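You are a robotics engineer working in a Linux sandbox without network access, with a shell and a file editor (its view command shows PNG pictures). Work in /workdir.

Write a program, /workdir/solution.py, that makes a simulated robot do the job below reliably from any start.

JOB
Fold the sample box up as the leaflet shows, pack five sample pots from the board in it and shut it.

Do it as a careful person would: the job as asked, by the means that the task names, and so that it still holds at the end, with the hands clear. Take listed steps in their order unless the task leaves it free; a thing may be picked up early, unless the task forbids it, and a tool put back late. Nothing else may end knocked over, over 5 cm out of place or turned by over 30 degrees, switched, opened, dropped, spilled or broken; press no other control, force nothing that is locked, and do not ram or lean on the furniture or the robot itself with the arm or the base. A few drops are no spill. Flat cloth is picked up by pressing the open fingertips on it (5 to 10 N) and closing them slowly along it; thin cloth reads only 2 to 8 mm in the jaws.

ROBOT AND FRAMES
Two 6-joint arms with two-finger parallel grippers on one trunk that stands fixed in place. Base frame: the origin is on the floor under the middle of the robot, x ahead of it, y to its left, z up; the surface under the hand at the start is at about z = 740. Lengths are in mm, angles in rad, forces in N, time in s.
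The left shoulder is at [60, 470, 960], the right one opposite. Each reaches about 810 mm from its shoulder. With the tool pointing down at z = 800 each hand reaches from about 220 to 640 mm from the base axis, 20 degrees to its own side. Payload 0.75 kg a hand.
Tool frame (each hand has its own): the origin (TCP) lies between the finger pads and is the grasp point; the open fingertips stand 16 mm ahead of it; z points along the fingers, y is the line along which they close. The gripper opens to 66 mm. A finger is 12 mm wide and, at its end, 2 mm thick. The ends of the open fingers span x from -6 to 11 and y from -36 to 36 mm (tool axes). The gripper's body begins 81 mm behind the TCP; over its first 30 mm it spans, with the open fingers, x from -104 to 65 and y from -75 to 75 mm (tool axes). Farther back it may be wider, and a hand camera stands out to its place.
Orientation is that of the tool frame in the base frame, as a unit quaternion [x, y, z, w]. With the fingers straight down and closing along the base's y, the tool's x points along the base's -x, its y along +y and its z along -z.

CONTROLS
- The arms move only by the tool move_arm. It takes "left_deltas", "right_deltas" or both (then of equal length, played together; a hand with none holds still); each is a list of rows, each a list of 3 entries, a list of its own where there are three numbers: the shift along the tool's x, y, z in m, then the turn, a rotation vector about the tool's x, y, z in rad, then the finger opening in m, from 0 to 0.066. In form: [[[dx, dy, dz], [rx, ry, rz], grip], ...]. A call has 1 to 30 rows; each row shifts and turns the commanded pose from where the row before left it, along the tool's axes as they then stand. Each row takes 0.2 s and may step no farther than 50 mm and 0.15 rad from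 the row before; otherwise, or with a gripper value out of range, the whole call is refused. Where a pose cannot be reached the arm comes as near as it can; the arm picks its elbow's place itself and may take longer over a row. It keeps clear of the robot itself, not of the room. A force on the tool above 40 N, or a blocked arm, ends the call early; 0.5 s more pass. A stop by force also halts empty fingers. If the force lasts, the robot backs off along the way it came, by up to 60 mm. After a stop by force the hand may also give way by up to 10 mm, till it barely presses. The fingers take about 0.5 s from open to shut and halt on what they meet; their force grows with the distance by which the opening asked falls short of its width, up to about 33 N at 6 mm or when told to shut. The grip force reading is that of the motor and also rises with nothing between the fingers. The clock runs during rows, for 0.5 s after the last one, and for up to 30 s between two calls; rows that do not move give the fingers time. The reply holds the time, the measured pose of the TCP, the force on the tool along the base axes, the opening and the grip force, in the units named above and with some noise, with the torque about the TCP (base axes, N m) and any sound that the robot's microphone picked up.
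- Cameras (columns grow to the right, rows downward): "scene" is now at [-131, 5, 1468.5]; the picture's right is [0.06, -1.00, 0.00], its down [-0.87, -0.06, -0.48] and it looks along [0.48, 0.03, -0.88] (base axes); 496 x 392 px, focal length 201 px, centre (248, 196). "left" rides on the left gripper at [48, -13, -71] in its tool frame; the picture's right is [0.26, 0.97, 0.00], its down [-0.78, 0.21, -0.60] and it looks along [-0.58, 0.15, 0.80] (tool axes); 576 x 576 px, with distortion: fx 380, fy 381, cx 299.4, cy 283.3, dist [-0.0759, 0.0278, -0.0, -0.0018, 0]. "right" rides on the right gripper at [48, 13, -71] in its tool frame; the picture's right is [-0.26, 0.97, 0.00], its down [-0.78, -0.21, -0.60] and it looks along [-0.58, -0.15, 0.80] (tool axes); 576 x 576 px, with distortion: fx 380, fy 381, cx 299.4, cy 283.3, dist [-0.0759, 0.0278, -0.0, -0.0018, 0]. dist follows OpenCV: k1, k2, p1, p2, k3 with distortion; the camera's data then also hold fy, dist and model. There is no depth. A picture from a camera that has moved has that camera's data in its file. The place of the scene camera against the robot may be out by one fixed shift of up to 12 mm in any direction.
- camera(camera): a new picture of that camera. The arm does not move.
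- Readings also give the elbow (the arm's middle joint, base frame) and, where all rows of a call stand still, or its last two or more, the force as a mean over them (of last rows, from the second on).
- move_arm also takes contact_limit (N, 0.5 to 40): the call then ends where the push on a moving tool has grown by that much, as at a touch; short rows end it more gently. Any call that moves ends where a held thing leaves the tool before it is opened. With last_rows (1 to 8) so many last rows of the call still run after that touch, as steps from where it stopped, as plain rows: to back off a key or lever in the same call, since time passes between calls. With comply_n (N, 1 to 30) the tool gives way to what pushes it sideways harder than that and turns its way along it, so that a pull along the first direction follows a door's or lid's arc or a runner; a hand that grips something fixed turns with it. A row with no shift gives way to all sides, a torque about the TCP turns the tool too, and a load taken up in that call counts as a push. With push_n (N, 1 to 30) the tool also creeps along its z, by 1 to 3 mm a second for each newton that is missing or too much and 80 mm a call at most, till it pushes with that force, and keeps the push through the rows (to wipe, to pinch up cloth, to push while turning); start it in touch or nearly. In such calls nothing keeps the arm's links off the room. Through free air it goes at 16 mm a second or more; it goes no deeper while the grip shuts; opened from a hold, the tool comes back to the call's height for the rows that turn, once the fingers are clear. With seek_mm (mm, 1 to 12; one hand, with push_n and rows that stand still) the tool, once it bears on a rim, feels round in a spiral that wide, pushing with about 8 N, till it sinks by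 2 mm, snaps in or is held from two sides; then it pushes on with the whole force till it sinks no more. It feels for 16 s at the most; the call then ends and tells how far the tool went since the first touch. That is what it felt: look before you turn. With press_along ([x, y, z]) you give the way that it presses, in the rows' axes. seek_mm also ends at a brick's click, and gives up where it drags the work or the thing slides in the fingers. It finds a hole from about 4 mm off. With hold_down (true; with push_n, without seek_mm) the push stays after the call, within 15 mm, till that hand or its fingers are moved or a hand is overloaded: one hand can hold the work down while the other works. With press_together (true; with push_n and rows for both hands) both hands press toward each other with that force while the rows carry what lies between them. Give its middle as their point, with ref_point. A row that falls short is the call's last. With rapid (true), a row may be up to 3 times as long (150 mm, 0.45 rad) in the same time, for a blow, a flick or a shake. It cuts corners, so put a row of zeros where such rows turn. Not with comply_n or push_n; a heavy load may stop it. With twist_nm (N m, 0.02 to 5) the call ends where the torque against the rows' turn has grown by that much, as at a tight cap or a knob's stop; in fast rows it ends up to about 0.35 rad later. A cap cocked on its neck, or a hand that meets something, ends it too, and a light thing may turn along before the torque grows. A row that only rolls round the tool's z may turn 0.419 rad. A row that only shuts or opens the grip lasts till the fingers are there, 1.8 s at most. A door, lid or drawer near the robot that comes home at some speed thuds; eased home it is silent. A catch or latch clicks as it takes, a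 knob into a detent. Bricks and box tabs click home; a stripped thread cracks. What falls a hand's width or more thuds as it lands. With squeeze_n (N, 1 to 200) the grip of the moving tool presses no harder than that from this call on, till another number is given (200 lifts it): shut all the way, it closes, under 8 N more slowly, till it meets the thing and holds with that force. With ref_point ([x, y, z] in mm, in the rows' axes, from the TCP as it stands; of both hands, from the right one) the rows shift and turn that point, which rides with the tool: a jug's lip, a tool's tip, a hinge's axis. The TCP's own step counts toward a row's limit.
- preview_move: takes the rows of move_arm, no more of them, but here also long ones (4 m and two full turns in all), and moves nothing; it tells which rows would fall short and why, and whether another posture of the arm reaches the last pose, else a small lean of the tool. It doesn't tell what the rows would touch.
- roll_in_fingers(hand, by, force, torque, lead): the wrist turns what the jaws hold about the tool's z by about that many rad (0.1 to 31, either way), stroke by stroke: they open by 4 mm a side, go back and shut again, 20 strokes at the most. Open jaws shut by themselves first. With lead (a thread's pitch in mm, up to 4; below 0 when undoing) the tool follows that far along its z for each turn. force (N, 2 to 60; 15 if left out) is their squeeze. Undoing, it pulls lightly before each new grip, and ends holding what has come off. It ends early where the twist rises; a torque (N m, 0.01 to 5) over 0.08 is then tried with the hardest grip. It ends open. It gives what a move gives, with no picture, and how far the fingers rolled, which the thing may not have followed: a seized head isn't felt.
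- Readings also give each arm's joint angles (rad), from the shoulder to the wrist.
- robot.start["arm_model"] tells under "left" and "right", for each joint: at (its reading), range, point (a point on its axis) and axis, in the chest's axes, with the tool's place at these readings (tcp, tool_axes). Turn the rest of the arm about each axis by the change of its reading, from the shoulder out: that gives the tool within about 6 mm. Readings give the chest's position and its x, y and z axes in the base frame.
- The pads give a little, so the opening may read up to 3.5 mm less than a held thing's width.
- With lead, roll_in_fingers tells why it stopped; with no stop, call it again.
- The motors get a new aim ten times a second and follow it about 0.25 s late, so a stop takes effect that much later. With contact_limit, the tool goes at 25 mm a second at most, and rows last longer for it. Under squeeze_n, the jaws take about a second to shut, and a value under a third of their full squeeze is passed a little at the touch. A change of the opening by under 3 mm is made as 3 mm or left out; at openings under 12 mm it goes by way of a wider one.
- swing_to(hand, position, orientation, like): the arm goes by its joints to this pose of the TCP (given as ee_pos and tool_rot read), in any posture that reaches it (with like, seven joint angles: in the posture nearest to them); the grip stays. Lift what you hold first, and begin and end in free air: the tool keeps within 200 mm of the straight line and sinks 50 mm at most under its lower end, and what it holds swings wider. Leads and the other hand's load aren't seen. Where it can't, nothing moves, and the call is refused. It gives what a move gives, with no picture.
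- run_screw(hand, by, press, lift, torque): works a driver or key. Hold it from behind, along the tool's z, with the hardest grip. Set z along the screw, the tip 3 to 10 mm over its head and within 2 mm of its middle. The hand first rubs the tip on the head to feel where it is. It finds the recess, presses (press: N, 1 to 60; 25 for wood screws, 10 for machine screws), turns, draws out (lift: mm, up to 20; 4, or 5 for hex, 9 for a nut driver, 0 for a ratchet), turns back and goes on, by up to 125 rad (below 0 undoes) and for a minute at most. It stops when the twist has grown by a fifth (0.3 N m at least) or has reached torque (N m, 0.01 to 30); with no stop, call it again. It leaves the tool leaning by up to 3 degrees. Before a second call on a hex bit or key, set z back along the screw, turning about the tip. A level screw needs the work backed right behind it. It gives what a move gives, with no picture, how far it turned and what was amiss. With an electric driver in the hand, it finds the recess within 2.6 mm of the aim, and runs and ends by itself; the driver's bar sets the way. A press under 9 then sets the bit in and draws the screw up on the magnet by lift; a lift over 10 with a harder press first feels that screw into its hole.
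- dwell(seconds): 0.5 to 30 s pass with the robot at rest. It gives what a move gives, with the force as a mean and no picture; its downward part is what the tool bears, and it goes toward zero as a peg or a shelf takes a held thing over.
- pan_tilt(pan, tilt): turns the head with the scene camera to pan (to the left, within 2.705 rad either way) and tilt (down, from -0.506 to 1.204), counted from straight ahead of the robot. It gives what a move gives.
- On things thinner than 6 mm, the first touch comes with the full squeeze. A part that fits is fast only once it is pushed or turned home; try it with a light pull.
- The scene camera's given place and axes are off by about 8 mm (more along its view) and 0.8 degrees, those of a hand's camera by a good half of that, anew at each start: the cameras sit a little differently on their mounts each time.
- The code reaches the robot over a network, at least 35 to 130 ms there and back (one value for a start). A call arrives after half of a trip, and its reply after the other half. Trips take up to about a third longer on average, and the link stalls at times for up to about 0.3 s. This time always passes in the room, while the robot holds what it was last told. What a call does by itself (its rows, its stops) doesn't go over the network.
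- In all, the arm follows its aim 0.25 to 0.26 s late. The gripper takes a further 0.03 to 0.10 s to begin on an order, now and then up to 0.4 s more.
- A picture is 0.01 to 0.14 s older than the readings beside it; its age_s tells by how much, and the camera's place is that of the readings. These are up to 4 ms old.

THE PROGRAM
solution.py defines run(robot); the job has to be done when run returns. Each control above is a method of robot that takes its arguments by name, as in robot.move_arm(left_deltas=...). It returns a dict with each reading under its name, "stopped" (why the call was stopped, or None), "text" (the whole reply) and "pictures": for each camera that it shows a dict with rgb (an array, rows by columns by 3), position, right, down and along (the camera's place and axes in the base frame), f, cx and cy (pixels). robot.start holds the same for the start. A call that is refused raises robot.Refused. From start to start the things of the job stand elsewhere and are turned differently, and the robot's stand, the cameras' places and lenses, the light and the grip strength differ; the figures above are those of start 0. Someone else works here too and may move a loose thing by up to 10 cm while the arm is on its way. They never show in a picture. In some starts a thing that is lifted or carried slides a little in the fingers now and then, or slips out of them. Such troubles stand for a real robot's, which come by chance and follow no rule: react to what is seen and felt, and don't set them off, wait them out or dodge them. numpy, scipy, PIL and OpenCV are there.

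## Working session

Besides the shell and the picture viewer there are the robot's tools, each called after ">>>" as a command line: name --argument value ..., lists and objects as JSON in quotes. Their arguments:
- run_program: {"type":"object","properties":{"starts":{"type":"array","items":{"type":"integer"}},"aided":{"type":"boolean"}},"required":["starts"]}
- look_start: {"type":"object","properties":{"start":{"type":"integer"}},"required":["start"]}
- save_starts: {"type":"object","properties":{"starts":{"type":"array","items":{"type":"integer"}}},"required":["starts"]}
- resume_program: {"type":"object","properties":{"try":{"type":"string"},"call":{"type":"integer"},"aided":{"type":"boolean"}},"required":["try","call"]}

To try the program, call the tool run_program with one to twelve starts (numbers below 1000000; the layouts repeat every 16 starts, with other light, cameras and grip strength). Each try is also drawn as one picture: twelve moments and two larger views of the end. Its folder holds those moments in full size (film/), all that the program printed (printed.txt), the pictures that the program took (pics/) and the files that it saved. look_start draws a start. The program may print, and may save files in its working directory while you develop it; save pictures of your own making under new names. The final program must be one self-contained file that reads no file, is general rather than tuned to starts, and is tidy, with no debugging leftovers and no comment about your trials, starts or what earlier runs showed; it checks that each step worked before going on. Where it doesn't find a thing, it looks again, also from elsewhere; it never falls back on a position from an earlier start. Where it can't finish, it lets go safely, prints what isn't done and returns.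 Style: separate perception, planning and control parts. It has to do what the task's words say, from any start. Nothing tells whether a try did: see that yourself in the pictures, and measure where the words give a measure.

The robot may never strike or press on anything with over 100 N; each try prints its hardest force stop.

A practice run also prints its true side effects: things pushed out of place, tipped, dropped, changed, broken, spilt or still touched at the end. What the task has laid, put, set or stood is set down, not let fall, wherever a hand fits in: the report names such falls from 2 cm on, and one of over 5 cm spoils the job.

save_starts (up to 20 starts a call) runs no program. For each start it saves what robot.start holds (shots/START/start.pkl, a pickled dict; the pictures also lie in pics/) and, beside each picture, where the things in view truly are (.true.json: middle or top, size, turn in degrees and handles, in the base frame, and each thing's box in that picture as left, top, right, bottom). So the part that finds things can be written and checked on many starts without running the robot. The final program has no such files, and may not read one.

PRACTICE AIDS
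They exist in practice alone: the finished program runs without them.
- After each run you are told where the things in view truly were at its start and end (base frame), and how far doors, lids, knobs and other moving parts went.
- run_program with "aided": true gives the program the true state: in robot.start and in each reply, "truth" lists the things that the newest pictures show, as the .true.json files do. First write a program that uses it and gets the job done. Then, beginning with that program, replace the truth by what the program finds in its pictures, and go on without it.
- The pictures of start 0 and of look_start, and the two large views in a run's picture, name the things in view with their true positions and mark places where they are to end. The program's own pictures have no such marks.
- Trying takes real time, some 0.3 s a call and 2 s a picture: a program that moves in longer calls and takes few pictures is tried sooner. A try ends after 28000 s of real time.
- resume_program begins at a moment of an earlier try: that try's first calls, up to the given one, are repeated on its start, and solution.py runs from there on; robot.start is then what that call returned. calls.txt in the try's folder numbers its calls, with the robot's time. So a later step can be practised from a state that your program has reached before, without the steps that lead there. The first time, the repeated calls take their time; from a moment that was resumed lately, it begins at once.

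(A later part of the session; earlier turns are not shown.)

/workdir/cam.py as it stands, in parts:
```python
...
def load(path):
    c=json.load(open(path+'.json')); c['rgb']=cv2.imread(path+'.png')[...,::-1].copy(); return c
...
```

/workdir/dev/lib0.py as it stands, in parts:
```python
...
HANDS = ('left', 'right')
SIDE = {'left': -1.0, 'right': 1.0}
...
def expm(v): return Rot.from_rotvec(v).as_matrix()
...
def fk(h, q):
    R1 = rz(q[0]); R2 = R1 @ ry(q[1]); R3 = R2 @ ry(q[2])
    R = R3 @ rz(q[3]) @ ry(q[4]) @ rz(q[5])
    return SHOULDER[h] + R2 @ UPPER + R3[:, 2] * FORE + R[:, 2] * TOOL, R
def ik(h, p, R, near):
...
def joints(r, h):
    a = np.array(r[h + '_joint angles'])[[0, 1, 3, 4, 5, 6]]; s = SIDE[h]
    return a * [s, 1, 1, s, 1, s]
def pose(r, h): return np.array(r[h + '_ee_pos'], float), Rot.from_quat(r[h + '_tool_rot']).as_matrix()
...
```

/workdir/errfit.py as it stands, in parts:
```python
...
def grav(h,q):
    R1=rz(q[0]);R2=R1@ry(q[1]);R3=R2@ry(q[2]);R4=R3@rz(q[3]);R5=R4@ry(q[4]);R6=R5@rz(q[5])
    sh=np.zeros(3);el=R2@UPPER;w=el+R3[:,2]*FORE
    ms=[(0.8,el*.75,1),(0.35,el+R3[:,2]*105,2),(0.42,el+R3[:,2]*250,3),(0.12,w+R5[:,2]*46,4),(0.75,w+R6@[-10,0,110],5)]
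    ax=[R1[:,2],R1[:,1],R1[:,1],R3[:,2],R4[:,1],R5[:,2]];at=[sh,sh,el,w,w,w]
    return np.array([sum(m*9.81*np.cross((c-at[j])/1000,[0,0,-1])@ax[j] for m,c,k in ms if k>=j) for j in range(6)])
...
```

```bash
cd /workdir; cat dev/e2.py; cat dev/e4.py; cat cam.py; cat flatfit.py; cat errfit.py; cat mont.py
```

```text
def run(robot):
    b=Bot(robot)
    try:
        bc,by=b.box(); B=rz(np.radians(by)); bc[2]=740
        W=lambda x,y,z: bc+B@[x,y,z]
        tcp=lambda tip,R: tip-R[:,2]*16
        Rr=tool(65,25); Rl=tool(by,40,-90)
        b.play({'left':b.swing('left',tcp(W(-170,0,120),Rl),Rl,0),'right':b.swing('right',tcp(W(40,0,120),Rr),Rr,0)})
        b.sync('right',tcp(W(40,0,30),Rr),Rr); b.sync('left',tcp(W(-170,0,30),Rl),Rl); b.show()
        b.go('right',tcp(W(40,0,14),Rr)); b.touch('right',2); b.show()
        p,R=pose(b.r,'right')
        b.go('right',*pressed('right',p,R,[0,0,-12],joints(b.r,'right')),step=5); b.show('hold')
        b.go('left',tcp(W(-170,0,12),Rl)); b.touch('left',1); b.show()
        b.cam('scene')
        p0=b.cmd['left'][0]
        for x in (5,10,15,20,24,28,32):
            b.go('left',p0+B@[x,0,-0.03*x]); b.show(f'in {x}')
        b.cam('left'); b.cam('scene')
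        for x,z in ((32,3),(32,6),(33,10),(35,16),(40,22),(48,28),(58,32),(68,34)):
            b.go('left',p0+B@[x,0,z]); b.show(f'up {x} {z}')
        b.cam('left'); b.cam('scene');b.show()
        b.go('left',tcp(W(-170,0,40),Rl)); b.show('back')
        b.cam('scene');b.show(); print(b.box())
    finally: b.save()
def run(robot):
    b=Bot(robot)
    try:
        rng=np.random.default_rng(0)
        bc,by=b.box(); B=rz(np.radians(by))
        b.play({h:b.swing(h,np.array([280,-330*SIDE[h],1030.]),tool(0,0),66) for h in HANDS})
        for h in HANDS:
            b.sync(h,np.array([300,-300*SIDE[h],1030.]),tool(0,0))
            for i in range(14):
                for k in range(10000):
                    yaw=(-50 if h=='left' else 60)+rng.uniform(-90,90);pitch=rng.uniform(-45,15)
                    R=rz(np.radians(rng.uniform(-180,180)))@tool(0,0) if 0 else tool(yaw,pitch,rng.uniform(-20,20))
                    tgt=bc+B@[rng.uniform(-70,70),rng.uniform(-90,190),0]
                    p=tgt-R@CAM_A[h]*rng.uniform(230,330)-R@CAM_P[h]
                    q=ik(h,p,R,np.array([0,0,0,0,2.,0]))
                    w=p-R[:,2]*TOOL
                    if q is not None and p[2]>840 and q[1]<1.1 and q[2]>0.5 and 1.95>q[4]>0.4 and abs(q[5])<2.7 and abs(q[3])<1.5 and p[0]>270 and p[0]<480 and w[0]>230 and p[1]<330: break
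                b.play({h:b.jline(h,q)+[(p,R,66)]*2}); b.cam(h)
                for j in range(2):
                    d=rng.choice([-1,1],6)*0.035*np.array([1,1,1,1,1,1])
                    if j: d=-d0
                    d0=d
                    b.play({h:b.jline(h,q+d)}); b.play({h:b.jline(h,q)+[(p,R,66)]*2})
                    if i<5: b.cam(h)
            b.play({h:b.swing(h,np.array([280,-330*SIDE[h],1030.]),tool(0,0),66)})
    finally: b.save()
import numpy as np, cv2, json
def load(path):
    c=json.load(open(path+'.json')); c['rgb']=cv2.imread(path+'.png')[...,::-1].copy(); return c
def K(c): return np.array([[c['f'],0,c['cx']],[0,c.get('fy',c['f']),c['cy']],[0,0,1.]])
def Rm(c): return np.array([c['right'],c['down'],c['along']],float).T
def rays(c,uv):
    uv=np.array(uv,float).reshape(-1,1,2)
    n=cv2.undistortPointsIter(uv,K(c),np.array(c.get('dist',[0,0,0,0,0]),float),None,None,(3,30,1e-9)).reshape(-1,2)
    d=np.c_[n,np.ones(len(n))]@Rm(c).T
    return d/np.linalg.norm(d,axis=1)[:,None]
def plane(c,uv,z):
    d=rays(c,uv);p=np.array(c['position'])
    return p+d*((z-p[2])/d[:,2])[:,None]
def proj(c,P):
    P=(np.array(P,float).reshape(-1,3)-c['position'])@Rm(c)
    return cv2.projectPoints(P,np.zeros(3),np.zeros(3),K(c),np.array(c.get('dist',[0,0,0,0,0]),float))[0].reshape(-1,2)
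def tri(obs):
    A=np.zeros((3,3));b=np.zeros(3)
    for c,uv in obs:
        d=rays(c,uv)[0];M=np.eye(3)-np.outer(d,d);A+=M;b+=M@c['position']
    return np.linalg.solve(A,b)
import sys; sys.path.insert(0,'dev')
from lib0 import *
import cam as C
half=[(0,-175.6),(39,-175.6),(39,-178.4),(72,-178.4),(72,-175.6),(96.7,-175.6),(98.5,-123.5),(102.4,-123.5),(102.4,-72),(104.2,-72),(104.2,-129.8),(139,-129.8),(148.7,-110),(148.7,-71),(150.8,-71),(150.8,71),(148.5,71),(148.5,108.5),(138.5,128.6),(103.5,128.6),(103.5,72),(101.3,72),(101.3,123.3),(97,123.3),(97,129),(106.5,133),(115.8,140.7),(125.7,153.5),(136.4,174.6),(136.4,239),(96.5,253.8),(96.5,260.6),(90.8,260.6),(79.3,300),(0,300)]
outline=half+[(-x,y) for x,y in half[::-1]][1:-1]
slots=[[(s*38,-69.5),(s*38,-65.5),(s*74,-65.5),(s*74,-69.5)][::s] for s in (1,-1)]
def samples(polys,step=4):
    P=[];N=[];I=[];k=0
    for poly in polys:
        poly=np.array(poly,float)
        for a,b in zip(poly,np.roll(poly,-1,0)):
            L=np.linalg.norm(b-a);n=int(L//step)
            if L>5:
                for i in range(n): P.append(a+(b-a)*(i+.5)/n);N.append([(b-a)[1]/L,-(b-a)[0]/L]);I.append(k)
            k+=1
    return np.array(P),np.array(N),np.array(I)
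def project(c,Pc):
    z=np.maximum(Pc[:,2],1);x=Pc[:,0]/z;y=Pc[:,1]/z;r2=np.minimum(x*x+y*y,2.5)
    k1,k2,p1,p2,_=c.get('dist',[0]*5);f=1+k1*r2+k2*r2*r2
    return np.c_[c['f']*(x*f+2*p1*x*y+p2*(r2+2*x*x))+c['cx'],c.get('fy',c['f'])*(y*f+p1*(r2+2*y*y)+2*p2*x*y)+c['cy']]
def fmask(h):
    m=np.zeros((576,576),np.uint8)
    if h=='left':
        ps=[[(0,0),(110,0),(170,320),(152,360),(0,255)],[(576,20),(560,30),(385,375),(382,420),(576,412)]]
    else:
        ps=[[(0,70),(158,375),(158,420),(0,410)],[(445,0),(385,320),(408,360),(576,260),(576,0)]]
    for p in ps: cv2.fillPoly(m,[575-np.array(p)],1)
    return cv2.dilate(m,np.ones((21,21)))
def fit(c,h,R,t,polys,ranges=(14,10,6,4,3,3)):
    """R,t: box->camera"""
    P,N,I=samples(polys);P3=np.c_[P,np.full(len(P),3.)];N3=np.c_[N,np.zeros(len(P))]
    g0=cv2.GaussianBlur(c['rgb'].astype(np.float32)@np.array([.4,.6,0],np.float32),(0,0),0.8)+12;g=np.log(g0)
    m=fmask(h)
    def geo(R,t):
        Pc=P3@R.T+t;uv=project(c,Pc);T=np.c_[-N3[:,1],N3[:,0],N3[:,2]]
        d=project(c,Pc+T@R.T*.5)-uv;d/=np.linalg.norm(d,axis=1)[:,None]+1e-9;n=np.c_[d[:,1],-d[:,0]]
        n*=np.sign(((project(c,Pc+N3@R.T*.5)-uv)*n).sum(1))[:,None]
        ok=(Pc[:,2]>30)&(uv>6).all(1)&(uv<569).all(1);ok[ok]&=m[uv[ok,1].astype(int),uv[ok,0].astype(int)]==0
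        return Pc,uv,n,ok
    gb=cv2.GaussianBlur(g,(0,0),2.5);gx=cv2.Sobel(gb,-1,1,0);gy=cv2.Sobel(gb,-1,0,1);gx[m>0]=0;gy[m>0]=0
    mag=np.hypot(gx,gy)+0.08;gx/=mag;gy/=mag
    best=(-1e9,)
    for az in np.radians(np.arange(-6,7,2)):
      for ax in np.radians(np.arange(-6,6.1,0.75)):
        for ay in np.radians(np.arange(-6,6.1,0.75)):
            D=expm([ax,ay,az]);Pc,uv,n,ok=geo(D@R,D@t);u=uv[ok].astype(int)
            s=-(gx[u[:,1],u[:,0]]*n[ok,0]+gy[u[:,1],u[:,0]]*n[ok,1]);s=(np.maximum(s,0)**2).sum()
            if s>best[0]: best=(s,D)
    R,t=best[1]@R,best[1]@t
    for rg in ranges:
        Pc,uv,n,ok=geo(R,t);Pc,uv,n=Pc[ok],uv[ok],n[ok]
        o=np.arange(-rg-1,rg+1.01,.5);pr=cv2.remap(g0,(uv[:,:1]+n[:,:1]*o).astype(np.float32),(uv[:,1:]+n[:,1:]*o).astype(np.float32),cv2.INTER_LINEAR)
        pr/=pr.mean(1)[:,None];d=-(pr[:,2:]-pr[:,:-2]);o=o[1:-1];k=np.argmax((d*np.exp(-.5*(o/rg)**2))[:,1:-1],1)+1;a=np.arange(len(k))
        den=d[a,k-1]-2*d[a,k]+d[a,k+1];off=o[k]+.5*np.clip(.5*(d[a,k-1]-d[a,k+1])/np.minimum(den,-1e-6),-1,1);w0=np.clip(d[a,k]/.05,0,1)*np.where(-(Pc*(N3[ok]@R.T)).sum(1)/np.abs(Pc@R[:,2])>0.1,0.2,1)
        J=np.zeros((len(k),6))
        for i in range(6):
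            e=np.zeros(6);e[i]=1e-4 if i<3 else .05
            J[:,i]=((project(c,Pc@expm(e[:3]).T+e[3:])-uv)*n).sum(1)/e[i]
        x=np.zeros(6)
        for it in range(8):
            res=off-J@x;w=w0/(1+(res/(rg/5))**2)
            H=J.T@(J*w[:,None]);x=np.linalg.solve(H+np.diag([1e2]*3+[1e-3]*3),J.T@(w*off))
        D=expm(x[:3]);R=D@R;t=D@t+x[3:]
    sc=((project(c,Pc+N3[ok]@R.T*.5)-project(c,Pc))*n).sum(1)*2
    return R,t,dict(res=res,w=w,I=I[ok],mm=res/sc,uv=uv,cov=np.linalg.inv(H+np.eye(6)*1e-9),P=P[ok],face=-(Pc*(N3[ok]@R.T)).sum(1)/np.abs(Pc@R[:,2]),sc=sc)
def analyse(run,polys):
    L=pickle.load(open(f'runs/{run}/log.pkl','rb'));out=[]
    for e in L:
        if e['kind']!='cam' or e['cam']=='scene': continue
        c=e['pic'];h=e['cam'];T=[t for t in e['truth'] if t['name']=='sample box'][0]
        B=rz(np.radians(T['yaw']));b0=np.array(T['centre'][:2]+[740.]);Rc=C.Rm(c)
        if c['along'][2]>-0.3: continue
        R,t,info=fit(c,h,Rc.T@B,Rc.T@(b0-c['position']),polys)
        Rt=B@R.T;pt=b0-Rt@t
        out.append(dict(h=h,Rt=Rt,pt=pt,c=c,info=info,r=e['r'],R=R,t=t))
        pm,Rm=pose(e['r'],h);D=Rt@Rc.T;tip=D@(pm+Rm[:,2]*16-c['position'])+pt
        if 0:print(h[0],'rot',np.degrees(logm(D)),'cam',pt-c['position'],'tip',tip-pm-Rm[:,2]*16,'n',int(info['w'].sum()),len(info['w']),'rms %.2f'%np.median(abs(info['res'])),np.degrees(joints(e['r'],h)).round())
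    return out
if __name__=='__main__':
    out=analyse(sys.argv[1],[outline]+slots);pickle.dump(out,open('tmp/fit'+sys.argv[1][:3]+'.pkl','wb'))
from flatfit import *
from scipy.optimize import least_squares
np.set_printoptions(precision=2,suppress=True,linewidth=200)
def grav(h,q):
    R1=rz(q[0]);R2=R1@ry(q[1]);R3=R2@ry(q[2]);R4=R3@rz(q[3]);R5=R4@ry(q[4]);R6=R5@rz(q[5])
    sh=np.zeros(3);el=R2@UPPER;w=el+R3[:,2]*FORE
    ms=[(0.8,el*.75,1),(0.35,el+R3[:,2]*105,2),(0.42,el+R3[:,2]*250,3),(0.12,w+R5[:,2]*46,4),(0.75,w+R6@[-10,0,110],5)]
    ax=[R1[:,2],R1[:,1],R1[:,1],R3[:,2],R4[:,1],R5[:,2]];at=[sh,sh,el,w,w,w]
    return np.array([sum(m*9.81*np.cross((c-at[j])/1000,[0,0,-1])@ax[j] for m,c,k in ms if k>=j) for j in range(6)])
def run(f,use):
    out=pickle.load(open(f,'rb'))
    for h in HANDS:
        O=[o for o in out if o['h']==h]
        Q=[ik(h,*pose(o['r'],h),joints(o['r'],h)) for o in O];G=[grav(h,q) for q in Q]
        mounts=[]
        for o in O:
            p,R=pose(o['r'],h);mounts.append((R.T@(o['c']['position']-p),R.T@C.Rm(o['c'])))
        mp=np.mean([m[0] for m in mounts],0);mR=Rot.from_matrix([m[1] for m in mounts]).mean().as_matrix()
        W=[np.linalg.cholesky(np.linalg.inv(o['info']['cov']*4+np.diag([1e-7]*3+[.02]*3))).T for o in O]
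        def errs(x):
            E=[]
            for o,q,g in zip(O,Q,G):
                p,R=fk(h,q+np.radians(x[:6])+np.radians(x[6:12])*g)
                p=p+x[18:21];D=expm(np.radians(x[21:24]));p=D@(p-[330,110,740])+[330,110,740];R=D@R
                pc=p+R@(mp+x[12:15]);Rc=R@expm(np.radians(x[15:18]))@mR
                tip=R.T@(p+R[:,2]*16-pc);tipc=Rc.T@(p+R[:,2]*16-pc)
                E.append((np.r_[logm(o['Rt'].T@Rc),o['Rt'].T@(pc-o['pt'])],o['Rt']@tipc+o['pt']-p-R[:,2]*16))
            return E
        sig=np.r_[[3]*6,[1]*6,[3]*3,[.4]*3,[use['t']]*3,[use['r']]*3]*1.;sig[6:12]*=use['g']
        def res(x): return np.r_[np.concatenate([w@e[0] for w,e in zip(W,errs(x))]),x/sig]
        s=least_squares(res,np.zeros(24),loss='soft_l1');x=s.x;E=errs(x)
        print(h,use,'cost %.0f'%s.cost,'off',x[:6],'flex',x[6:12],'mount',x[12:18],'world',x[18:])
        print('   tip rms',np.sqrt(np.mean([e[1]**2 for e in E],0)),'rot rms',np.degrees(np.sqrt(np.mean([e[0][:3]**2 for e in E],0))))
if __name__=='__main__':
  for f in sys.argv[1:]:
    for use in (dict(g=1e-3,t=.5,r=.3),dict(g=1,t=.5,r=.3),dict(g=1,t=20,r=3)): run(f,use)
import cv2,numpy as np,glob,sys
def mont(ims,cols,scale=1.0,out='tmp/a.png'):
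    H=max(i.shape[0] for i in ims);W=max(i.shape[1] for i in ims)
    ims=[np.pad(i,((0,H-i.shape[0]),(0,W-i.shape[1]),(0,0))) for i in ims]
    while len(ims)%cols: ims.append(ims[0]*0)
    g=np.vstack([np.hstack(ims[i:i+cols]) for i in range(0,len(ims),cols)])
    if scale!=1: g=cv2.resize(g,None,fx=scale,fy=scale,interpolation=cv2.INTER_AREA if scale<1 else cv2.INTER_CUBIC)
    cv2.imwrite(out,g)
if __name__=='__main__':
    # mont.py run pattern slice cols scale
    run=glob.glob(f'runs/{int(sys.argv[1]):03d}_*')[0]
    fs=sorted(glob.glob(f'{run}/pics/*{sys.argv[2]}.png'))
    fs=eval('fs['+sys.argv[3]+']') if ':' in sys.argv[3] else [fs[int(i)] for i in sys.argv[3].split(',')]
    ims=[]
    for f in fs:
        im=cv2.imread(f)
        if 'scene' in f:
            im=cv2.resize(im[60:300,110:390],(576,494),interpolation=cv2.INTER_CUBIC)
        else: im=im[::-1,::-1].copy()
        im=(255*(im/255.)**0.75).astype(np.uint8)
        cv2.putText(im,f.split('/')[-1][:-4],(5,25),0,0.8,(0,255,255),2); ims.append(im)
    mont(ims,int(sys.argv[4]),float(sys.argv[5]))
```

View /workdir/start0/pics/000_scene.png

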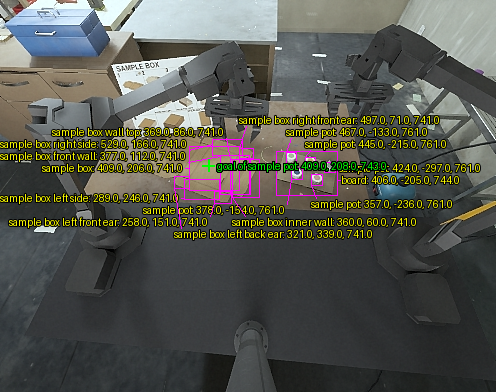

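```bash
cd /workdir; ls runs/010_start11 runs/010_start11/pics runs/010_start11/film; cat runs/010_start11/printed.txt | cut -c1-260; cat dev/e3.py; ls tmp
```

```text
runs/010_start11:
calls.txt
film
film.png
log.pkl
pics
printed.txt
solution.py

runs/010_start11/film:
00_0s.png
01_6s.png
02_11s.png
03_11s.png
04_16s.png
05_21s.png
06_22s.png
07_27s.png
08_28s.png
09_28s.png
10_30s.png
11_30s.png

runs/010_start11/pics:
000_left.json
000_left.png
000_right.json
000_right.png
000_scene.json
000_scene.png
017_scene.json
017_scene.png
026_left.json
026_left.png
027_scene.json
027_scene.png
037_left.json
037_left.png
038_scene.json
038_scene.png
040_scene.json
040_scene.png
 | l [-169.8    0.4   30.2] e [ 0.5 -0.1  0.2] F [ 0.6 -0.1  1.8] | r [42.5 -0.7 24.2] e [-0.2 -2.5 -5.7] F [ 0.  -0.1  0.9] {}
 | l [-169.    -0.2   29.8] e [ 0.  -0.  -0.2] F [0.1 0.1 1.3] | r [44.1 -1.6  4.9] e [-0.8 -3.1 -3. ] F [-2.5 -3.4  6. ] {}
hold | l [-169.1   -0.5   29.7] e [-0.3  0.1 -0.3] F [ 0.7 -0.1  1.7] | r [44.2 -1.4  4.6] e [ 7.  13.8 24.2] F [ 2.   4.3 16.7] {}
 | l [-170.6   -2.     6.9] e [-2.   1.2 -0.1] F [-2.7  3.4  6.6] | r [44.3 -1.4  4.5] e [ 7.  13.7 24.1] F [ 2.2  3.3 17.7] {}
in 5 | l [-170.2   -1.3    6.9] e [-2.2  5.8  0.1] F [-5.6  9.8 14.5] | r [44.4 -1.3  4.5] e [ 7.1 13.6 24.1] F [ 2.   4.6 17.9] {}
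in 10 | l [-169.    -0.6    6.7] e [-2.2  9.7  0. ] F [-9.3 15.6 19.5] | r [44.5 -1.2  4.4] e [ 7.2 13.5 24. ] F [ 1.9  3.9 18.1] {}
STOP stopped in row 1 (left hand): the force on the tool passed its limit at 43 N (the readings are from after the stop); the commanded pose is now the mea
in 15 | l [-165.8    1.4    9.1] e [0. 0. 0.] F [-0.2 -0.4  1.5] | r [44.5 -1.1  5. ] e [0. 0. 0.] F [0.4 2.1 1.7] {}
STOP stopped in row 1 (left hand): the force on the tool passed its limit at 40 N (the readings are from after the stop); the commanded pose is now the mea
in 20 | l [-163.5   -1.1    7.5] e [0. 0. 0.] F [ 0.  -1.2 -0.3] | r [44.2 -2.1  5. ] e [0. 0. 0.] F [-0.3 -1.   0.9] {}
in 24 | l [-150.6   -1.6    7.1] e [-1.7  6.2  0.8] F [-9.2 14.1 22.1] | r [44.1 -2.   5. ] e [0.  0.1 0. ] F [-1.2 -1.1 -0.2] {}
in 28 | l [-150.5   -1.4    7. ] e [-2.2 10.   0.9] F [-13.7  20.   28.4] | r [44.1 -2.   5. ] e [0.  0.1 0. ] F [ 0.5 -0.7  0. ] {}
STOP stopped in row 1 (left hand): the force on the tool passed its limit at 54 N (the readings are from after the stop); the commanded pose is now the mea
in 32 | l [-150.2   -1.8    7.3] e [0. 0. 0.] F [-2.4 -0.2  3.5] | r [44.2 -2.   5. ] e [0. 0. 0.] F [-0.4 -0.5  0.2] {}
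up 32 3 | l [-140.    -3.4    8. ] e [-2.9  2.3 -2. ] F [-1.5  2.4  0.4] | r [43.1 -2.   5.1] e [-0.1  0.1  0.1] F [-1.  -1.1  0.1] {}
up 32 6 | l [-139.8   -3.2    8.3] e [-2.7  2.1 -4.7] F [-0.8  0.4 -3.2] | r [43.  -1.9  5.1] e [-0.1  0.2  0.1] F [ 0.3 -0.1  0.3] {}
up 33 10 | l [-139.4   -2.6   12.7] e [-2.1  2.8 -4.3] F [-0.7  0.2 -4.1] | r [43.  -1.9  5.1] e [-0.1  0.2  0.1] F [ 0.5 -1.3  0.4] {}
up 35 16 | l [-136.6   -2.9   18.1] e [-2.3  1.9 -4.9] F [-0.2  1.  -4.5] | r [43.  -1.9  5.1] e [-0.1  0.2  0.1] F [-0.4 -1.5 -0.3] {}
up 40 22 | l [-132.    -5.    23.5] e [-4.3  1.9 -5.4] F [-0.8  0.4 -3.4] | r [43.  -1.9  5.1] e [-0.1  0.2  0.1] F [-0.6 -0.5  0.2] {}
up 48 28 | l [-124.7   -4.7   29.5] e [-4.2  2.7 -5.4] F [-0.6  0.1 -3.3] | r [43.  -1.9  5.1] e [-0.1  0.2  0.1] F [-0.5 -1.2 -0.3] {}
up 58 32 | l [-114.6   -5.9   32.8] e [-5.4  2.4 -6.1] F [-0.5  0.8 -3.2] | r [43.  -1.9  5.1] e [-0.1  0.2  0.1] F [-0.2 -1.2 -0.4] {}
up 68 34 | l [-105.2   -6.6   34.5] e [-6.1  2.8 -6.4] F [-0.1  0.5 -3.1] | r [42.9 -1.9  5.2] e [-0.1  0.3  0.2] F [-0.5 -0.4  0.2] {}
 | l [-105.2   -6.6   34.5] e [-6.1  2.8 -6.4] F [-0.1  0.5 -3.1] | r [42.9 -1.9  5.2] e [-0.1  0.3  0.2] F [-0.5 -0.4  0.2] {}
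back | l [-168.8   -0.2   36.6] e [ 0.8 -0.3 -3.4] F [ 2.7  0.1 -3.5] | r [42.9 -1.9  5.2] e [-0.1  0.3  0.2] F [-0.2 -0.9 -0.2] {}
 | l [-168.8   -0.2   36.6] e [ 0.8 -0.3 -3.4] F [ 2.7  0.1 -3.5] | r [42.9 -1.9  5.2] e [-0.1  0.3  0.2] F [-0.2 -0.9 -0.2] {}
(array([328., 129., 742.]), -80.0)
def run(robot):
    b=Bot(robot)
    rng=np.random.default_rng(1)
    try:
        spots={'left':[([330,380,756],tool(-20,0)),([520,-20,756],tool(-45,20))],'right':[([330,-380,756],tool(20,0)),([560,-60,756],tool(40,20))]}
        for k in range(2):
          for h in HANDS:
            p,R=spots[h][k];p=np.array(p,float)
            b.play({h:b.swing(h,p+[0,0,200],R,0)})
            b.go(h,p+[0,0,80])
            q0=b.qcmd(h)
            for amp in (0.03,0.06,0.03,0.0,-0.03,-0.06,-0.03,0.0,-0.005,-0.01,-0.02,-0.03,-0.02,-0.01,0.0,0.01):
                b.play({h:[(*fk(h,q0+amp*np.array([1,1,-1,1,1,1])),0)]*3}); b.log[-1]['tag']='free'
            b.go(h,p+[0,0,15])
            b.go(h,p+[0,0,-15],step=6)
            for i in range(14):
                b.play({h:[(p+[0,0,-18]+rng.uniform(-5,5,3),expm(rng.uniform(-.03,.03,3))@R,0)]*5}); b.log[-1]['tag']='press'
            b.go(h,p+[0,0,200],R)
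            b.play({h:b.swing(h,np.array([300,-300*SIDE[h],1000.]),tool(0,0),0)})
    finally: b.save()
a.png
b.png
fit004.pkl
fit011.pkl
fit4.pkl
l0.png
s0.png
scenes0.png
scenes1.png
```

View /workdir/runs/010_start11/film.png

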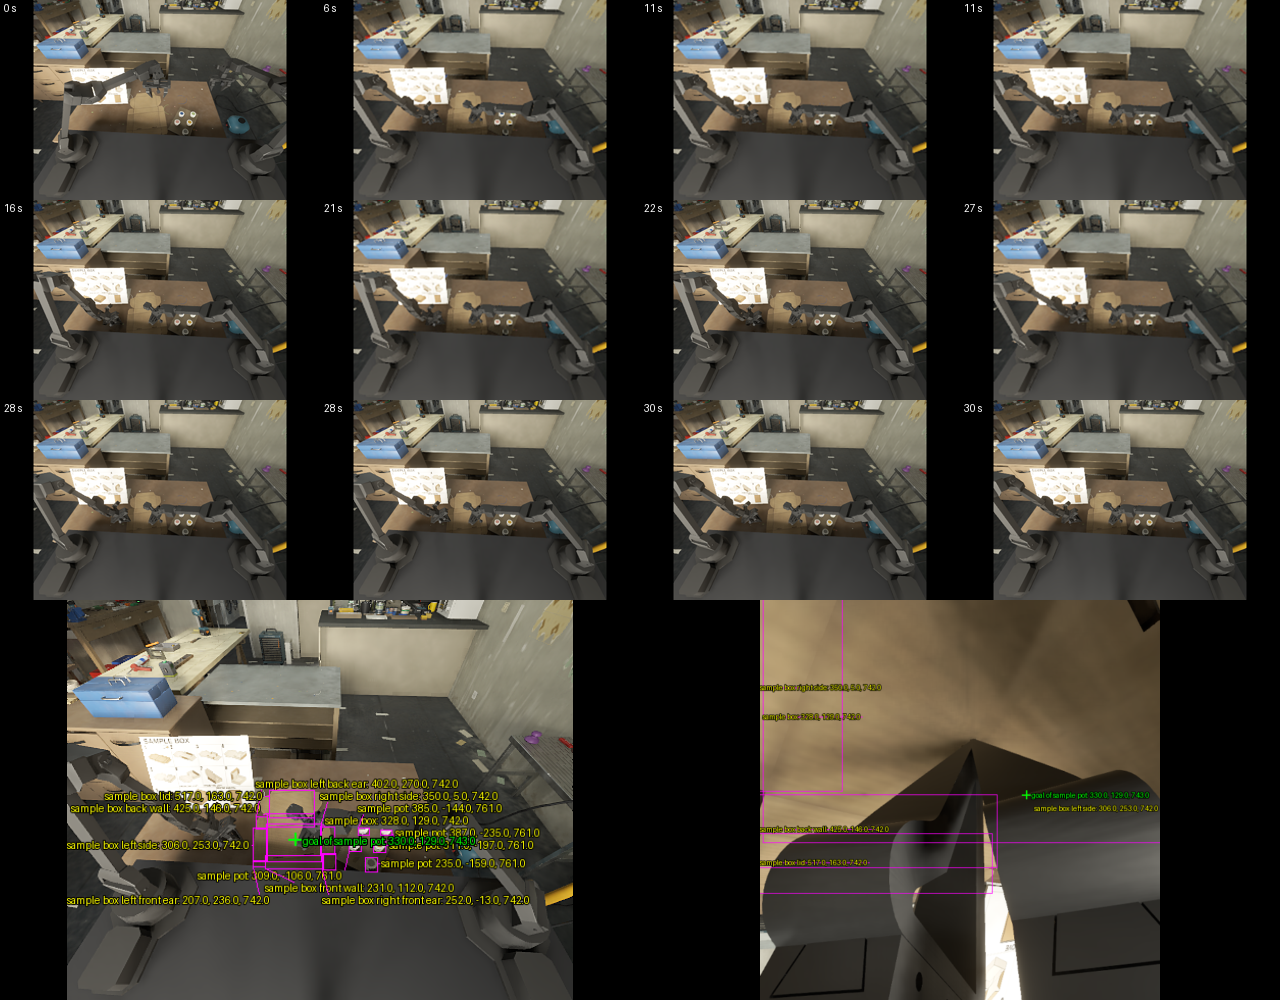

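```bash
cd /workdir; python3 mont.py 10 left 0: 3 0.8; ls pics | head -30; python3 - <<'E'
import json
t=json.load(open('/workdir/shots/11/pics/000_scene.true.json')) if __import__('os').path.exists('/workdir/shots/11/pics/000_scene.true.json') else None
print(json.dumps(t)[:3500])
E
ls shots/11 shots/11/*
```

```text
{"time_s": 0.0, "things": [{"name": "sample box", "centre": [327.0, 128.0, 741.0], "size": [203.0, 148.0, 3.0], "yaw": -80.0, "tilt": 0, "foot_top_z": [740.0, 743.0], "box": [195, 218, 250, 256]}, {"name": "sample pot", "centre": [309.0, -106.0, 761.0], "size": [42.0, 42.0, 25.0], "yaw": 85.0, "tilt": 0, "foot_top_z": [749.0, 774.0], "box": [276, 234, 288, 246]}, {"name": "sample box inside", "top": [329.0, 129.0, 743.0], "size": [176.0, 111.0], "yaw": -80.0}, {"name": "sample pot", "centre": [311.0, -197.0, 761.0], "size": [42.0, 42.0, 25.0], "yaw": 68.0, "tilt": 0, "foot_top_z": [749.0, 774.0], "box": [300, 234, 312, 247]}, {"name": "sample pot", "centre": [235.0, -159.0, 761.0], "size": [42.0, 42.0, 25.0], "yaw": 102.0, "tilt": 0, "foot_top_z": [749.0, 774.0], "box": [292, 252, 304, 266]}, {"name": "sample pot", "centre": [387.0, -235.0, 761.0], "size": [42.0, 42.0, 25.0], "yaw": 34.0, "tilt": 0, "foot_top_z": [749.0, 774.0], "box": [307, 219, 319, 230]}, {"name": "sample pot", "centre": [385.0, -144.0, 761.0], "size": [42.0, 42.0, 25.0], "yaw": 51.0, "tilt": 0, "foot_top_z": [749.0, 774.0], "box": [285, 218, 296, 230]}, {"name": "sample box right side", "centre": [349.0, 4.0, 741.0], "moves": "turns", "axis": [-0.98, -0.18, 0.0], "pivot": [345.0, 29.0, 741.0], "now": 0.0, "shut_open": [90.0, 0.0], "box": [245, 217, 262, 249]}, {"name": "sample box right back ear", "centre": [446.0, 22.0, 741.0], "handles": [[466.0, 30.0, 741.0]], "moves": "turns", "axis":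 [0.18, -0.98, 0.0], "pivot": [419.0, 16.0, 741.0], "now": 0.0, "shut_open": [90.0, 0.0], "box": [244, 207, 256, 218]}, {"name": "sample box right front ear", "centre": [251.0, -13.0, 741.0], "handles": [[228.0, -13.0, 741.0]], "moves": "turns", "axis": [-0.18, 0.98, 0.0], "pivot": [280.0, -9.0, 741.0], "now": -0.0, "shut_open": [90.0, 0.0], "box": [250, 248, 263, 264]}, {"name": "sample box back wall", "centre": [424.0, 146.0, 741.0], "moves": "turns", "axis": [0.18, -0.98, 0.0], "pivot": [400.0, 142.0, 741.0], "now": -0.0, "shut_open": [90.0, 0.0], "box": [196, 209, 245, 223]}, {"name": "sample box front wall", "centre": [230.0, 111.0, 741.0], "moves": "turns", "axis": [-0.18, 0.98, 0.0], "pivot": [254.0, 115.0, 741.0], "now": -0.0, "shut_open": [90.0, 0.0], "box": [194, 250, 251, 263]}, {"name": "sample box right lid wing", "centre": [540.0, 49.0, 741.0], "handles": [[553.0, 37.0, 741.0]], "moves": "turns", "axis": [-0.98, -0.18, 0.0], "pivot": [533.0, 67.0, 741.0], "now": 0.0, "shut_open": [90.0, 0.0], "box": [240, 187, 250, 208]}, {"name": "board", "centre": [329.0, -161.0, 744.0], "size": [160.0, 240.0, 9.0], "yaw": 64.0, "tilt": 0, "foot_top_z": [740.0, 749.0], "box": [263, 209, 324, 267]}, {"name": "sample box lid", "centre": [516.0, 162.0, 741.0], "moves": "turns", "axis": [0.18, -0.98, 0.0], "pivot": [448.0, 150.0, 741.0], "now": 0.0, "shut_open": [90.0, 0.0], "box": [198, 186, 243, 213]}, {"name": "sample box left side", "centre": [305.0, 253.0, 741.0], "moves": "turns", "axis": [0.98, 0.18, 0.0], "pivot": [309.0, 228.0, 741.0], "now": 0.0, "shut_open": [90.0, 0.0], "box": [182, 223, 196, 257]}]}
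shots/11/start.pkl

shots/11:
pics
start.pkl

shots/11/pics:
000_left.json
000_left.png
000_left.true.json
000_right.json
000_right.png
000_right.true.json
000_scene.json
000_scene.png
000_scene.true.json
```

```bash
cd /workdir; cat > servo.py <<'E'
from errfit import *
import sys
np.set_printoptions(precision=1,suppress=True,linewidth=200)
L=pickle.load(open('runs/011_start10/log.pkl','rb'))
prev={h:None for h in HANDS}
D={h:[] for h in HANDS}
for e in L:
    if e['kind']!='move': continue
    for h,path in e['paths'].items():
        r=e['r'];qm=ik(h,*pose(r,h),joints(r,h));qc=ik(h,*path[-1][:2],qm)
        if prev[h] is not None and len(e['paths'])==1:
            D[h].append((qc,qm,prev[h],grav(h,qc),np.array(r[h+'_ft_force']),len(path)))
        prev[h]=qm
for h in HANDS:
    print(h,len(D[h]))
    for d in D[h][:16]: print((d[1]-d[0])*1000,(d[1]-d[2])*1000,d[3],d[4],d[5])
    for j in range(6):
        A=[];b=[]
        for qc,qm,qp,g,F,n in D[h]:
            if abs(qm[j]-qp[j])>0.008 and abs(qm[j]-qc[j])<0.05:
                s=np.sign(qm[j]-qp[j]);A.append([1,g[j],s,s*abs(g[j])]);b.append((qm[j]-qc[j])*1000)
        A=np.array(A);b=np.array(b);x=np.linalg.lstsq(A,b,rcond=1e-6)[0]
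        print(j,len(b),'const,grav,fric,fric*g',np.round(x,2),'rms',np.std(A@x-b).round(2))
E
python3 servo.py
```

```text
left 71
[-0.2  5.3  8.8  5.2 -1.9  5.1] [-231.1  667.3 -484.7 -157.2  300.9  -92.2] [ 0.   6.9  3.4  0.1 -0.3  0. ] [-3.8  4.2 -0.4] 6
[ 0.7  3.2 -3.1 -1.7 -7.1 -2.8] [35.8 32.9 23.2 28.1 29.8 27. ] [ 0.   7.   3.3  0.1 -0.4  0. ] [0.2 0.3 1.9] 1
[-0.3 32.1  9.9  2.3  4.4  3.6] [-36.   -6.1 -22.  -31.  -23.6 -28.6] [ 0.   6.9  3.4  0.1 -0.3  0. ] [ 1.4 -1.4 -1.6] 3
[-2.2 27.8 16.9  5.3  1.7  3.5] [-36.9 -39.3 -28.  -31.9 -37.7 -35.1] [ 0.   6.9  3.6  0.1 -0.3  0. ] [ 1.   0.7 -1.5] 1
[ 0.9  5.   1.  -2.5 -2.6 -2.4] [38.1 12.2 19.1 27.2 30.7 29.1] [ 0.   6.9  3.4  0.1 -0.3  0. ] [-1.3  0.2  0.1] 3
[ 3.8  6.6  8.4  6.6  0.2 -2.3] [ 408.7  198.2 -127.4 -256.    83.8  203.7] [ 0.   7.8  3.3  0.3 -0.4 -0. ] [-6.4  1.9 -0.5] 6
[-1.3 39.1  6.2  7.9  6.9  0.5] [-40.1  -2.4 -37.3 -33.7 -28.2 -32.3] [ 0.   7.8  3.5  0.3 -0.4 -0. ] [ 0.9 -0.6 -1.4] 1
[ 1.3  6.7 -5.2 -3.2 -5.2 -6. ] [37.6  2.6 23.6 23.9 22.9 28.5] [ 0.   7.8  3.3  0.3 -0.4 -0. ] [ 0.4 -1.   1.8] 3
[ 1.6  7.2 -8.  -1.1 -3.1  0.3] [35.3 35.5 32.2 37.1 37.1 41.3] [ 0.   7.8  3.1  0.3 -0.5 -0. ] [-0.3  0.4  1.1] 1
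[ 0.1 32.6 11.8  9.1  3.1  3.8] [-36.6  -9.6 -15.2 -24.8 -28.8 -31.5] [ 0.   7.8  3.3  0.3 -0.4 -0. ] [ 1.8 -0.9 -1.6] 3
[ 0.7 24.7 15.7 -7.3  2.1 -3.1] [-273.9    1.5 -162.3  360.3  -82.1  647.7] [ 0.   8.2  3.6  0.1 -0.3 -0. ] [-0.4  0.6 -2.2] 10
[ 0.7  5.1 -1.9  3.4 -6.4  4.4] [ 35.   15.5  17.5 -24.3  26.5 -27.5] [ 0.   8.2  3.5  0.1 -0.3 -0. ] [0.4 1.  0.5] 1
[-4.6 40.   4.9  2.8  8.2 -5.9] [-40.2  -0.1 -28.2  34.3 -20.4  24.7] [ 0.   8.2  3.6  0.1 -0.3 -0. ] [ 0.4 -2.  -1.5] 3
[-0.3 35.  12.1 -5.4  4.3 -1.1] [-30.7 -40.1 -27.8  26.9 -38.8  39.7] [ 0.   8.2  3.8  0.  -0.2 -0. ] [ 0.8 -1.8 -1.8] 1
[-1.  10.3 -5.9  4.5 -1.2  1.7] [ 34.3  10.3  17.1 -25.1  29.5 -32.2] [ 0.   8.2  3.6  0.1 -0.3 -0. ] [ 0.8 -0.2  0.6] 3
[ 4.  19.4 -4.1  2.7 10.1 -7.6] [  -54.2  -624.2  1189.2    10.4 -1064.9   327.2] [0.  3.9 3.1 0.  0.2 0. ] [ 3.8 -3.4 -2. ] 10
0 71 const,grav,fric,fric*g [ 0.3  0.  -0.3  0. ] rms 2.24
1 56 const,grav,fric,fric*g [ 3.2  2.2 -6.3 -0.9] rms 2.28
2 71 const,grav,fric,fric*g [-1.4  1.6 -3.8 -0.8] rms 3.9
3 71 const,grav,fric,fric*g [ 0.5  9.2 -3.  -4.8] rms 2.32
4 71 const,grav,fric,fric*g [ 0.6  2.5 -3.6 -3.3] rms 3.53
5 71 const,grav,fric,fric*g [  0.   62.   -2.6 -63.6] rms 2.93
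right 71
[-0.5  5.3 20.1 -3.7 -1.9  5.2] [  337.6   969.2  -701.5   108.6  -383.8 -1538.1] [ 0.   8.9  3.9 -0.1  0.2 -0. ] [-3.4 -5.6  1.3] 16
[ 3.6  6.3 15.7 -8.3  4.8  6.7] [ 39.1  36.  -39.4  30.4 -28.3 -33.5] [ 0.   9.1  3.9 -0.2  0.2 -0. ] [-2.8 -3.   1. ] 1
[-1.7 38.8 -0.1  1.1 -2.6 -1.6] [-40.3  -2.5  19.2 -25.6  27.6  26.7] [ 0.   8.9  3.9 -0.1  0.2 -0. ] [ 4.1  6.8 -2. ] 3
[-2.6 34.9  1.4  3.2 -6.  -6.5] [-35.9 -38.9  36.5 -32.9  31.6  30.1] [ 0.   8.7  3.8 -0.1  0.1 -0. ] [ 5.   5.2 -1.5] 1
[ 0.4  5.8 17.1 -3.7  0.7  2. ] [ 38.    5.8 -19.3  28.2 -28.3 -26.6] [ 0.   8.9  3.9 -0.1  0.2 -0. ] [-2.8 -3.5  0.8] 3
[1.  9.6 9.1 5.2 3.9 5.5] [ 211.7  168.1 -569.6 -377.9  629.7  -16. ] [ 0.   9.6  3.9  0.2 -0.  -0. ] [-4.3 -8.6 -2.3] 7
[-0.5  5.8  3.3  7.6 -1.4  4.4] [ 33.5  31.2  29.3 -32.7 -40.3 -36.1] [ 0.   9.7  3.9  0.2 -0.1 -0. ] [-1.1 -1.1  0.8] 1
[ -0.4  33.5  27.8   0.9 -10.7   1.8] [-34.9  -7.3 -10.5  28.3  25.7  32.3] [ 0.   9.6  3.9  0.2 -0.  -0. ] [ 0.5  2.  -2.9] 3
[ -0.4  34.6  23.8  -1.  -10.3  -4. ] [-35.  -33.8 -39.   33.1  35.4  29.3] [ 0.   9.5  3.9  0.1 -0.  -0. ] [-0.4  0.8 -2.6] 1
[-0.3  2.7 16.4  6.3 -7.8 -1.4] [ 35.1   3.   27.6 -27.7 -32.5 -32.4] [ 0.   9.6  3.9  0.2 -0.  -0. ] [-0.7 -2.4  0.4] 3
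[ 2.5 36.   1.  -0.2 -0.7  3.9] [ -48.9 -227.   462.5  108.8 -174.7  -61.5] [ 0.   8.4  3.8  0.1 -0.1  0. ] [ 3.9  6.7 -0.1] 5
[ 2.9  7.2 -4.8 -7.1 -1.1  0.3] [-34.7   6.2  29.2  28.1  34.6  31.4] [ 0.   8.4  3.7  0.  -0.2  0. ] [1.1 0.4 1.7] 1
[-3.4 43.8 -2.   2.9 11.5 -3. ] [ 28.7   1.6 -32.2 -25.  -22.4 -38.3] [ 0.   8.4  3.8  0.1 -0.1  0. ] [ 0.1  1.9 -1.1] 3
[ 0.  42.6  3.1  4.6 10.6 -0.1] [ 38.4 -36.2 -29.9 -33.4 -35.9 -32.1] [ 0.   8.4  3.9  0.1  0.  -0. ] [ 0.1  0.6 -1.2] 1
[-2.3 10.5 -8.1  1.1  0.3 -7.5] [-37.3   2.9  23.8  31.5  24.7  27.6] [ 0.   8.4  3.8  0.1 -0.1  0. ] [0.2 0.9 0.7] 3
[-0.7  4.2 20.  -2.4 -4.2 -4.2] [ 122.9  151.5  -32.5   19.8 -117.3  211. ] [ 0.   9.1  3.8  0.1 -0.1  0. ] [-1.2 -1.8  1.1] 5
0 70 const,grav,fric,fric*g [0.6 0.  0.6 0. ] rms 1.56
1 41 const,grav,fric,fric*g [23.4 -0.1 12.5 -3. ] rms 3.92
2 71 const,grav,fric,fric*g [ -9.5   4.9 -17.5   2.9] rms 8.12
3 71 const,grav,fric,fric*g [-0.2  9.3 -1.5 -6.6] rms 2.07
4 71 const,grav,fric,fric*g [-1.4  4.2 -3.4  6.2] rms 5.45
5 71 const,grav,fric,fric*g [   0.5   28.4   -2.  -158.9] rms 2.71
```

```bash
cd /workdir; cat > servo.py <<'E'
from errfit import *
import sys
np.set_printoptions(precision=2,suppress=True,linewidth=200)
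L=pickle.load(open('runs/011_start10/log.pkl','rb'))
prev={h:None for h in HANDS}
D={h:[] for h in HANDS}
for e in L:
    if e['kind']!='move': continue
    for h,path in e['paths'].items():
        r=e['r'];qm=ik(h,*pose(r,h),joints(r,h));qc=ik(h,*path[-1][:2],qm)
        if prev[h] is not None and len(e['paths'])==1:
            D[h].append((qc,qm,prev[h],grav(h,qc),np.array(r[h+'_ft_force']),len(path)))
        prev[h]=qm
for h in HANDS:
    def res(x):
        out=[]
        for qc,qm,qp,g,F,n in D[h]:
            p,R=fk(h,qc);Dm=expm(x[:3]/1000);p0=np.array([300,-300*SIDE[h],1030.])
            qc=ik(h,Dm@(p-p0)+p0+x[3:6],Dm@R,qc)
            s=np.sign(qm-qp);ok=np.abs(qm-qp)>0.008
            out.append(((qm-qc)*1000-(x[6:12]*g-s*(x[12:18]+x[18:24]*abs(g))))*ok)
        return np.array(out)
    s=least_squares(lambda x:np.r_[res(x).ravel(),x*.05],np.zeros(24),loss='soft_l1',f_scale=2)
    print(h,s.x.reshape(4,6),res(s.x).std(0),sep='\n')
    R=res(s.x)
    for i in range(0,25): print(R[i].round(0),np.degrees(D[h][i][0]).round(),D[h][i][5])
E
python3 servo.py
```

```text
left
[[ 1.57  0.69  0.3   0.59 -0.46 -0.7 ]
 [ 0.    2.03  2.03  7.65  4.09 25.7 ]
 [ 0.17  6.35  3.46  2.84  4.04  2.64]
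 [-0.    0.9   1.04  6.11  1.73 15.95]]
[2.16 2.   3.78 2.28 3.5  2.96]
[-1. -0. -3.  1.  4.  2.] [-45.  20.  86. -10. 101. -38.] 6
[ 1. -2. -0.  1. -1.  0.] [-43.  22.  88.  -8. 103. -36.] 1
[-1.  0. -1. -2.  1.  1.] [-45.  20.  86. -10. 101. -38.] 3
[-3. -3.  5.  0. -2.  1.] [-47.  18.  84. -12.  99. -40.] 1
[ 1. -1.  4. -0.  3.  0.] [-45.  20.  86. -10. 101. -38.] 3
[ 4.  0. -2. -1.  6.  2.] [-22.  31.  79. -25. 105. -26.] 6
[-1.  0. -5. -0.  4. -1.] [-24.  29.  77. -27. 103. -28.] 1
[ 2.  0. -2. -1.  1. -2.] [-22.  31.  79. -25. 105. -26.] 3
[ 2.  1. -4.  1.  4.  5.] [-20.  33.  81. -23. 107. -24.] 1
[ 0. -0.  1.  1. -0.  3.] [-22.  31.  79. -25. 105. -26.] 3
[ 1.  0.  5. -5. -2.  1.] [-38.  32.  69.  -3. 101.  11.] 10
[ 1. -2.  2. -1. -1.  3.] [-36.  34.  71.  -5. 103.   9.] 1
[-5.  0. -6.  5.  4. -2.] [-38.  32.  69.  -3. 101.  11.] 3
[-0.  0.  1. -3. -0.  2.] [-40.  30.  67.  -1.  99.  13.] 1
[-1.  3. -2.  0.  3. -0.] [-38.  32.  69.  -3. 101.  11.] 3
[ 4. -3. -2.  4.  6. -4.] [-41.  -4. 137.  -3.  39.  31.] 10
[ 1. -1.  4. -3. -1.  9.] [-39.  -2. 139.  -5.  41.  29.] 2
[ 6. -3.  2. -5.  3.  7.] [-41.  -4. 137.  -3.  39.  31.] 4
[-0.  2. -3.  3.  4. -6.] [-43.  -6. 135.  -1.  37.  33.] 2
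[-3.  2. -0.  2. -0. -1.] [-41.  -4. 137.  -3.  39.  31.] 4
[ 2. -2.  4.  2. -5. -2.] [-49.  18.  89. -18.  77. -65.] 15
[-1. -1.  5. -2. -5.  2.] [-51.  16.  87. -16.  79. -63.] 1
[-3. -2.  5.  0. -4. -4.] [-49.  18.  89. -18.  77. -65.] 3
[-1. -6.  8.  1. -6.  4.] [-47.  20.  91. -20.  75. -67.] 1
[-1. -0.  5.  2. -4. -2.] [-49.  18.  89. -18.  77. -65.] 3
right
[[-4.68  2.47  0.59 -0.23 -0.15 -0.78]
 [ 0.    2.19  0.96  4.83 -1.33  2.54]
 [-0.69  4.94 13.2   1.75  2.07  2.39]
 [-0.    1.15 -1.84  5.47  6.18 14.07]]
[1.51 2.86 7.68 2.05 5.39 2.66]
[-2. -1.  7.  0. -4.  3.] [ 52.  37.  73.   7.  62. -56.] 16
[ 2. -0.  2. -4.  2.  4.] [ 54.  39.  71.   9.  60. -58.] 1
[-2.  0. -1.  0.  1.  1.] [ 52.  37.  73.   7.  62. -56.] 3
[-2. -1.  1.  3. -3. -4.] [ 50.  35.  75.   5.  64. -54.] 1
[-1. -0.  4.  1. -2. -1.] [ 52.  37.  73.   7.  62. -56.] 3
[-0.  4. -7.  1.  8.  3.] [ 64.  47.  41. -16.  97. -57.] 7
[-2. -0. -1.  3. -2.  1.] [ 66.  49.  43. -18.  95. -59.] 1
[-0. -0. 12.  3. -7.  4.] [ 64.  47.  41. -16.  97. -57.] 3
[-0. -3.  8.  1. -7. -2.] [ 62.  45.  39. -14.  99. -55.] 1
[-2. -0. 13.  3. -8. -4.] [ 64.  47.  41. -16.  97. -57.] 3
[ 3.  1.  0.  2. -3.  1.] [ 61.  32.  68.  -9.  87. -61.] 5
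[ 3.  0. -5. -5.  2.  3.] [ 59.  34.  70.  -7.  89. -59.] 1
[ -5.   0. -15.   1.   9.  -5.] [ 61.  32.  68.  -9.  87. -61.] 3
[ -1.   7. -10.   2.   8.  -2.] [ 63.  30.  66. -11.  85. -63.] 1
[-2.  0. -9.  3.  3. -5.] [ 61.  32.  68.  -9.  87. -61.] 3
[-2. -2.  6. -1. -6. -2.] [ 68.  41.  65.  -8.  81. -49.] 5
[-1. -3.  8. -2. -5.  2.] [ 66.  43.  63. -10.  83. -47.] 1
[ 1.  0. -3.  1.  3. -2.] [ 68.  41.  65.  -8.  81. -49.] 3
[ 0.  3. -4.  1.  3.  2.] [ 70.  39.  67.  -6.  79. -51.] 1
[ 0. -0.  4. -3. -3.  2.] [ 68.  41.  65.  -8.  81. -49.] 3
[-2.  5. -7.  1.  4. -4.] [ 57.  43.  53.   0.  83. -50.] 5
[  2.   7. -12.  -1.   8.  -0.] [ 59.  45.  51.   2.  85. -48.] 1
[ -2.   0. -10.   1.  10.  -2.] [ 57.  43.  53.   0.  83. -50.] 3
[ -1.   4. -11.  -1.  10.   0.] [ 55.  41.  55.  -2.  81. -52.] 1
[ 1.  0. -6. -3.  6.  1.] [ 57.  43.  53.   0.  83. -50.] 3
```

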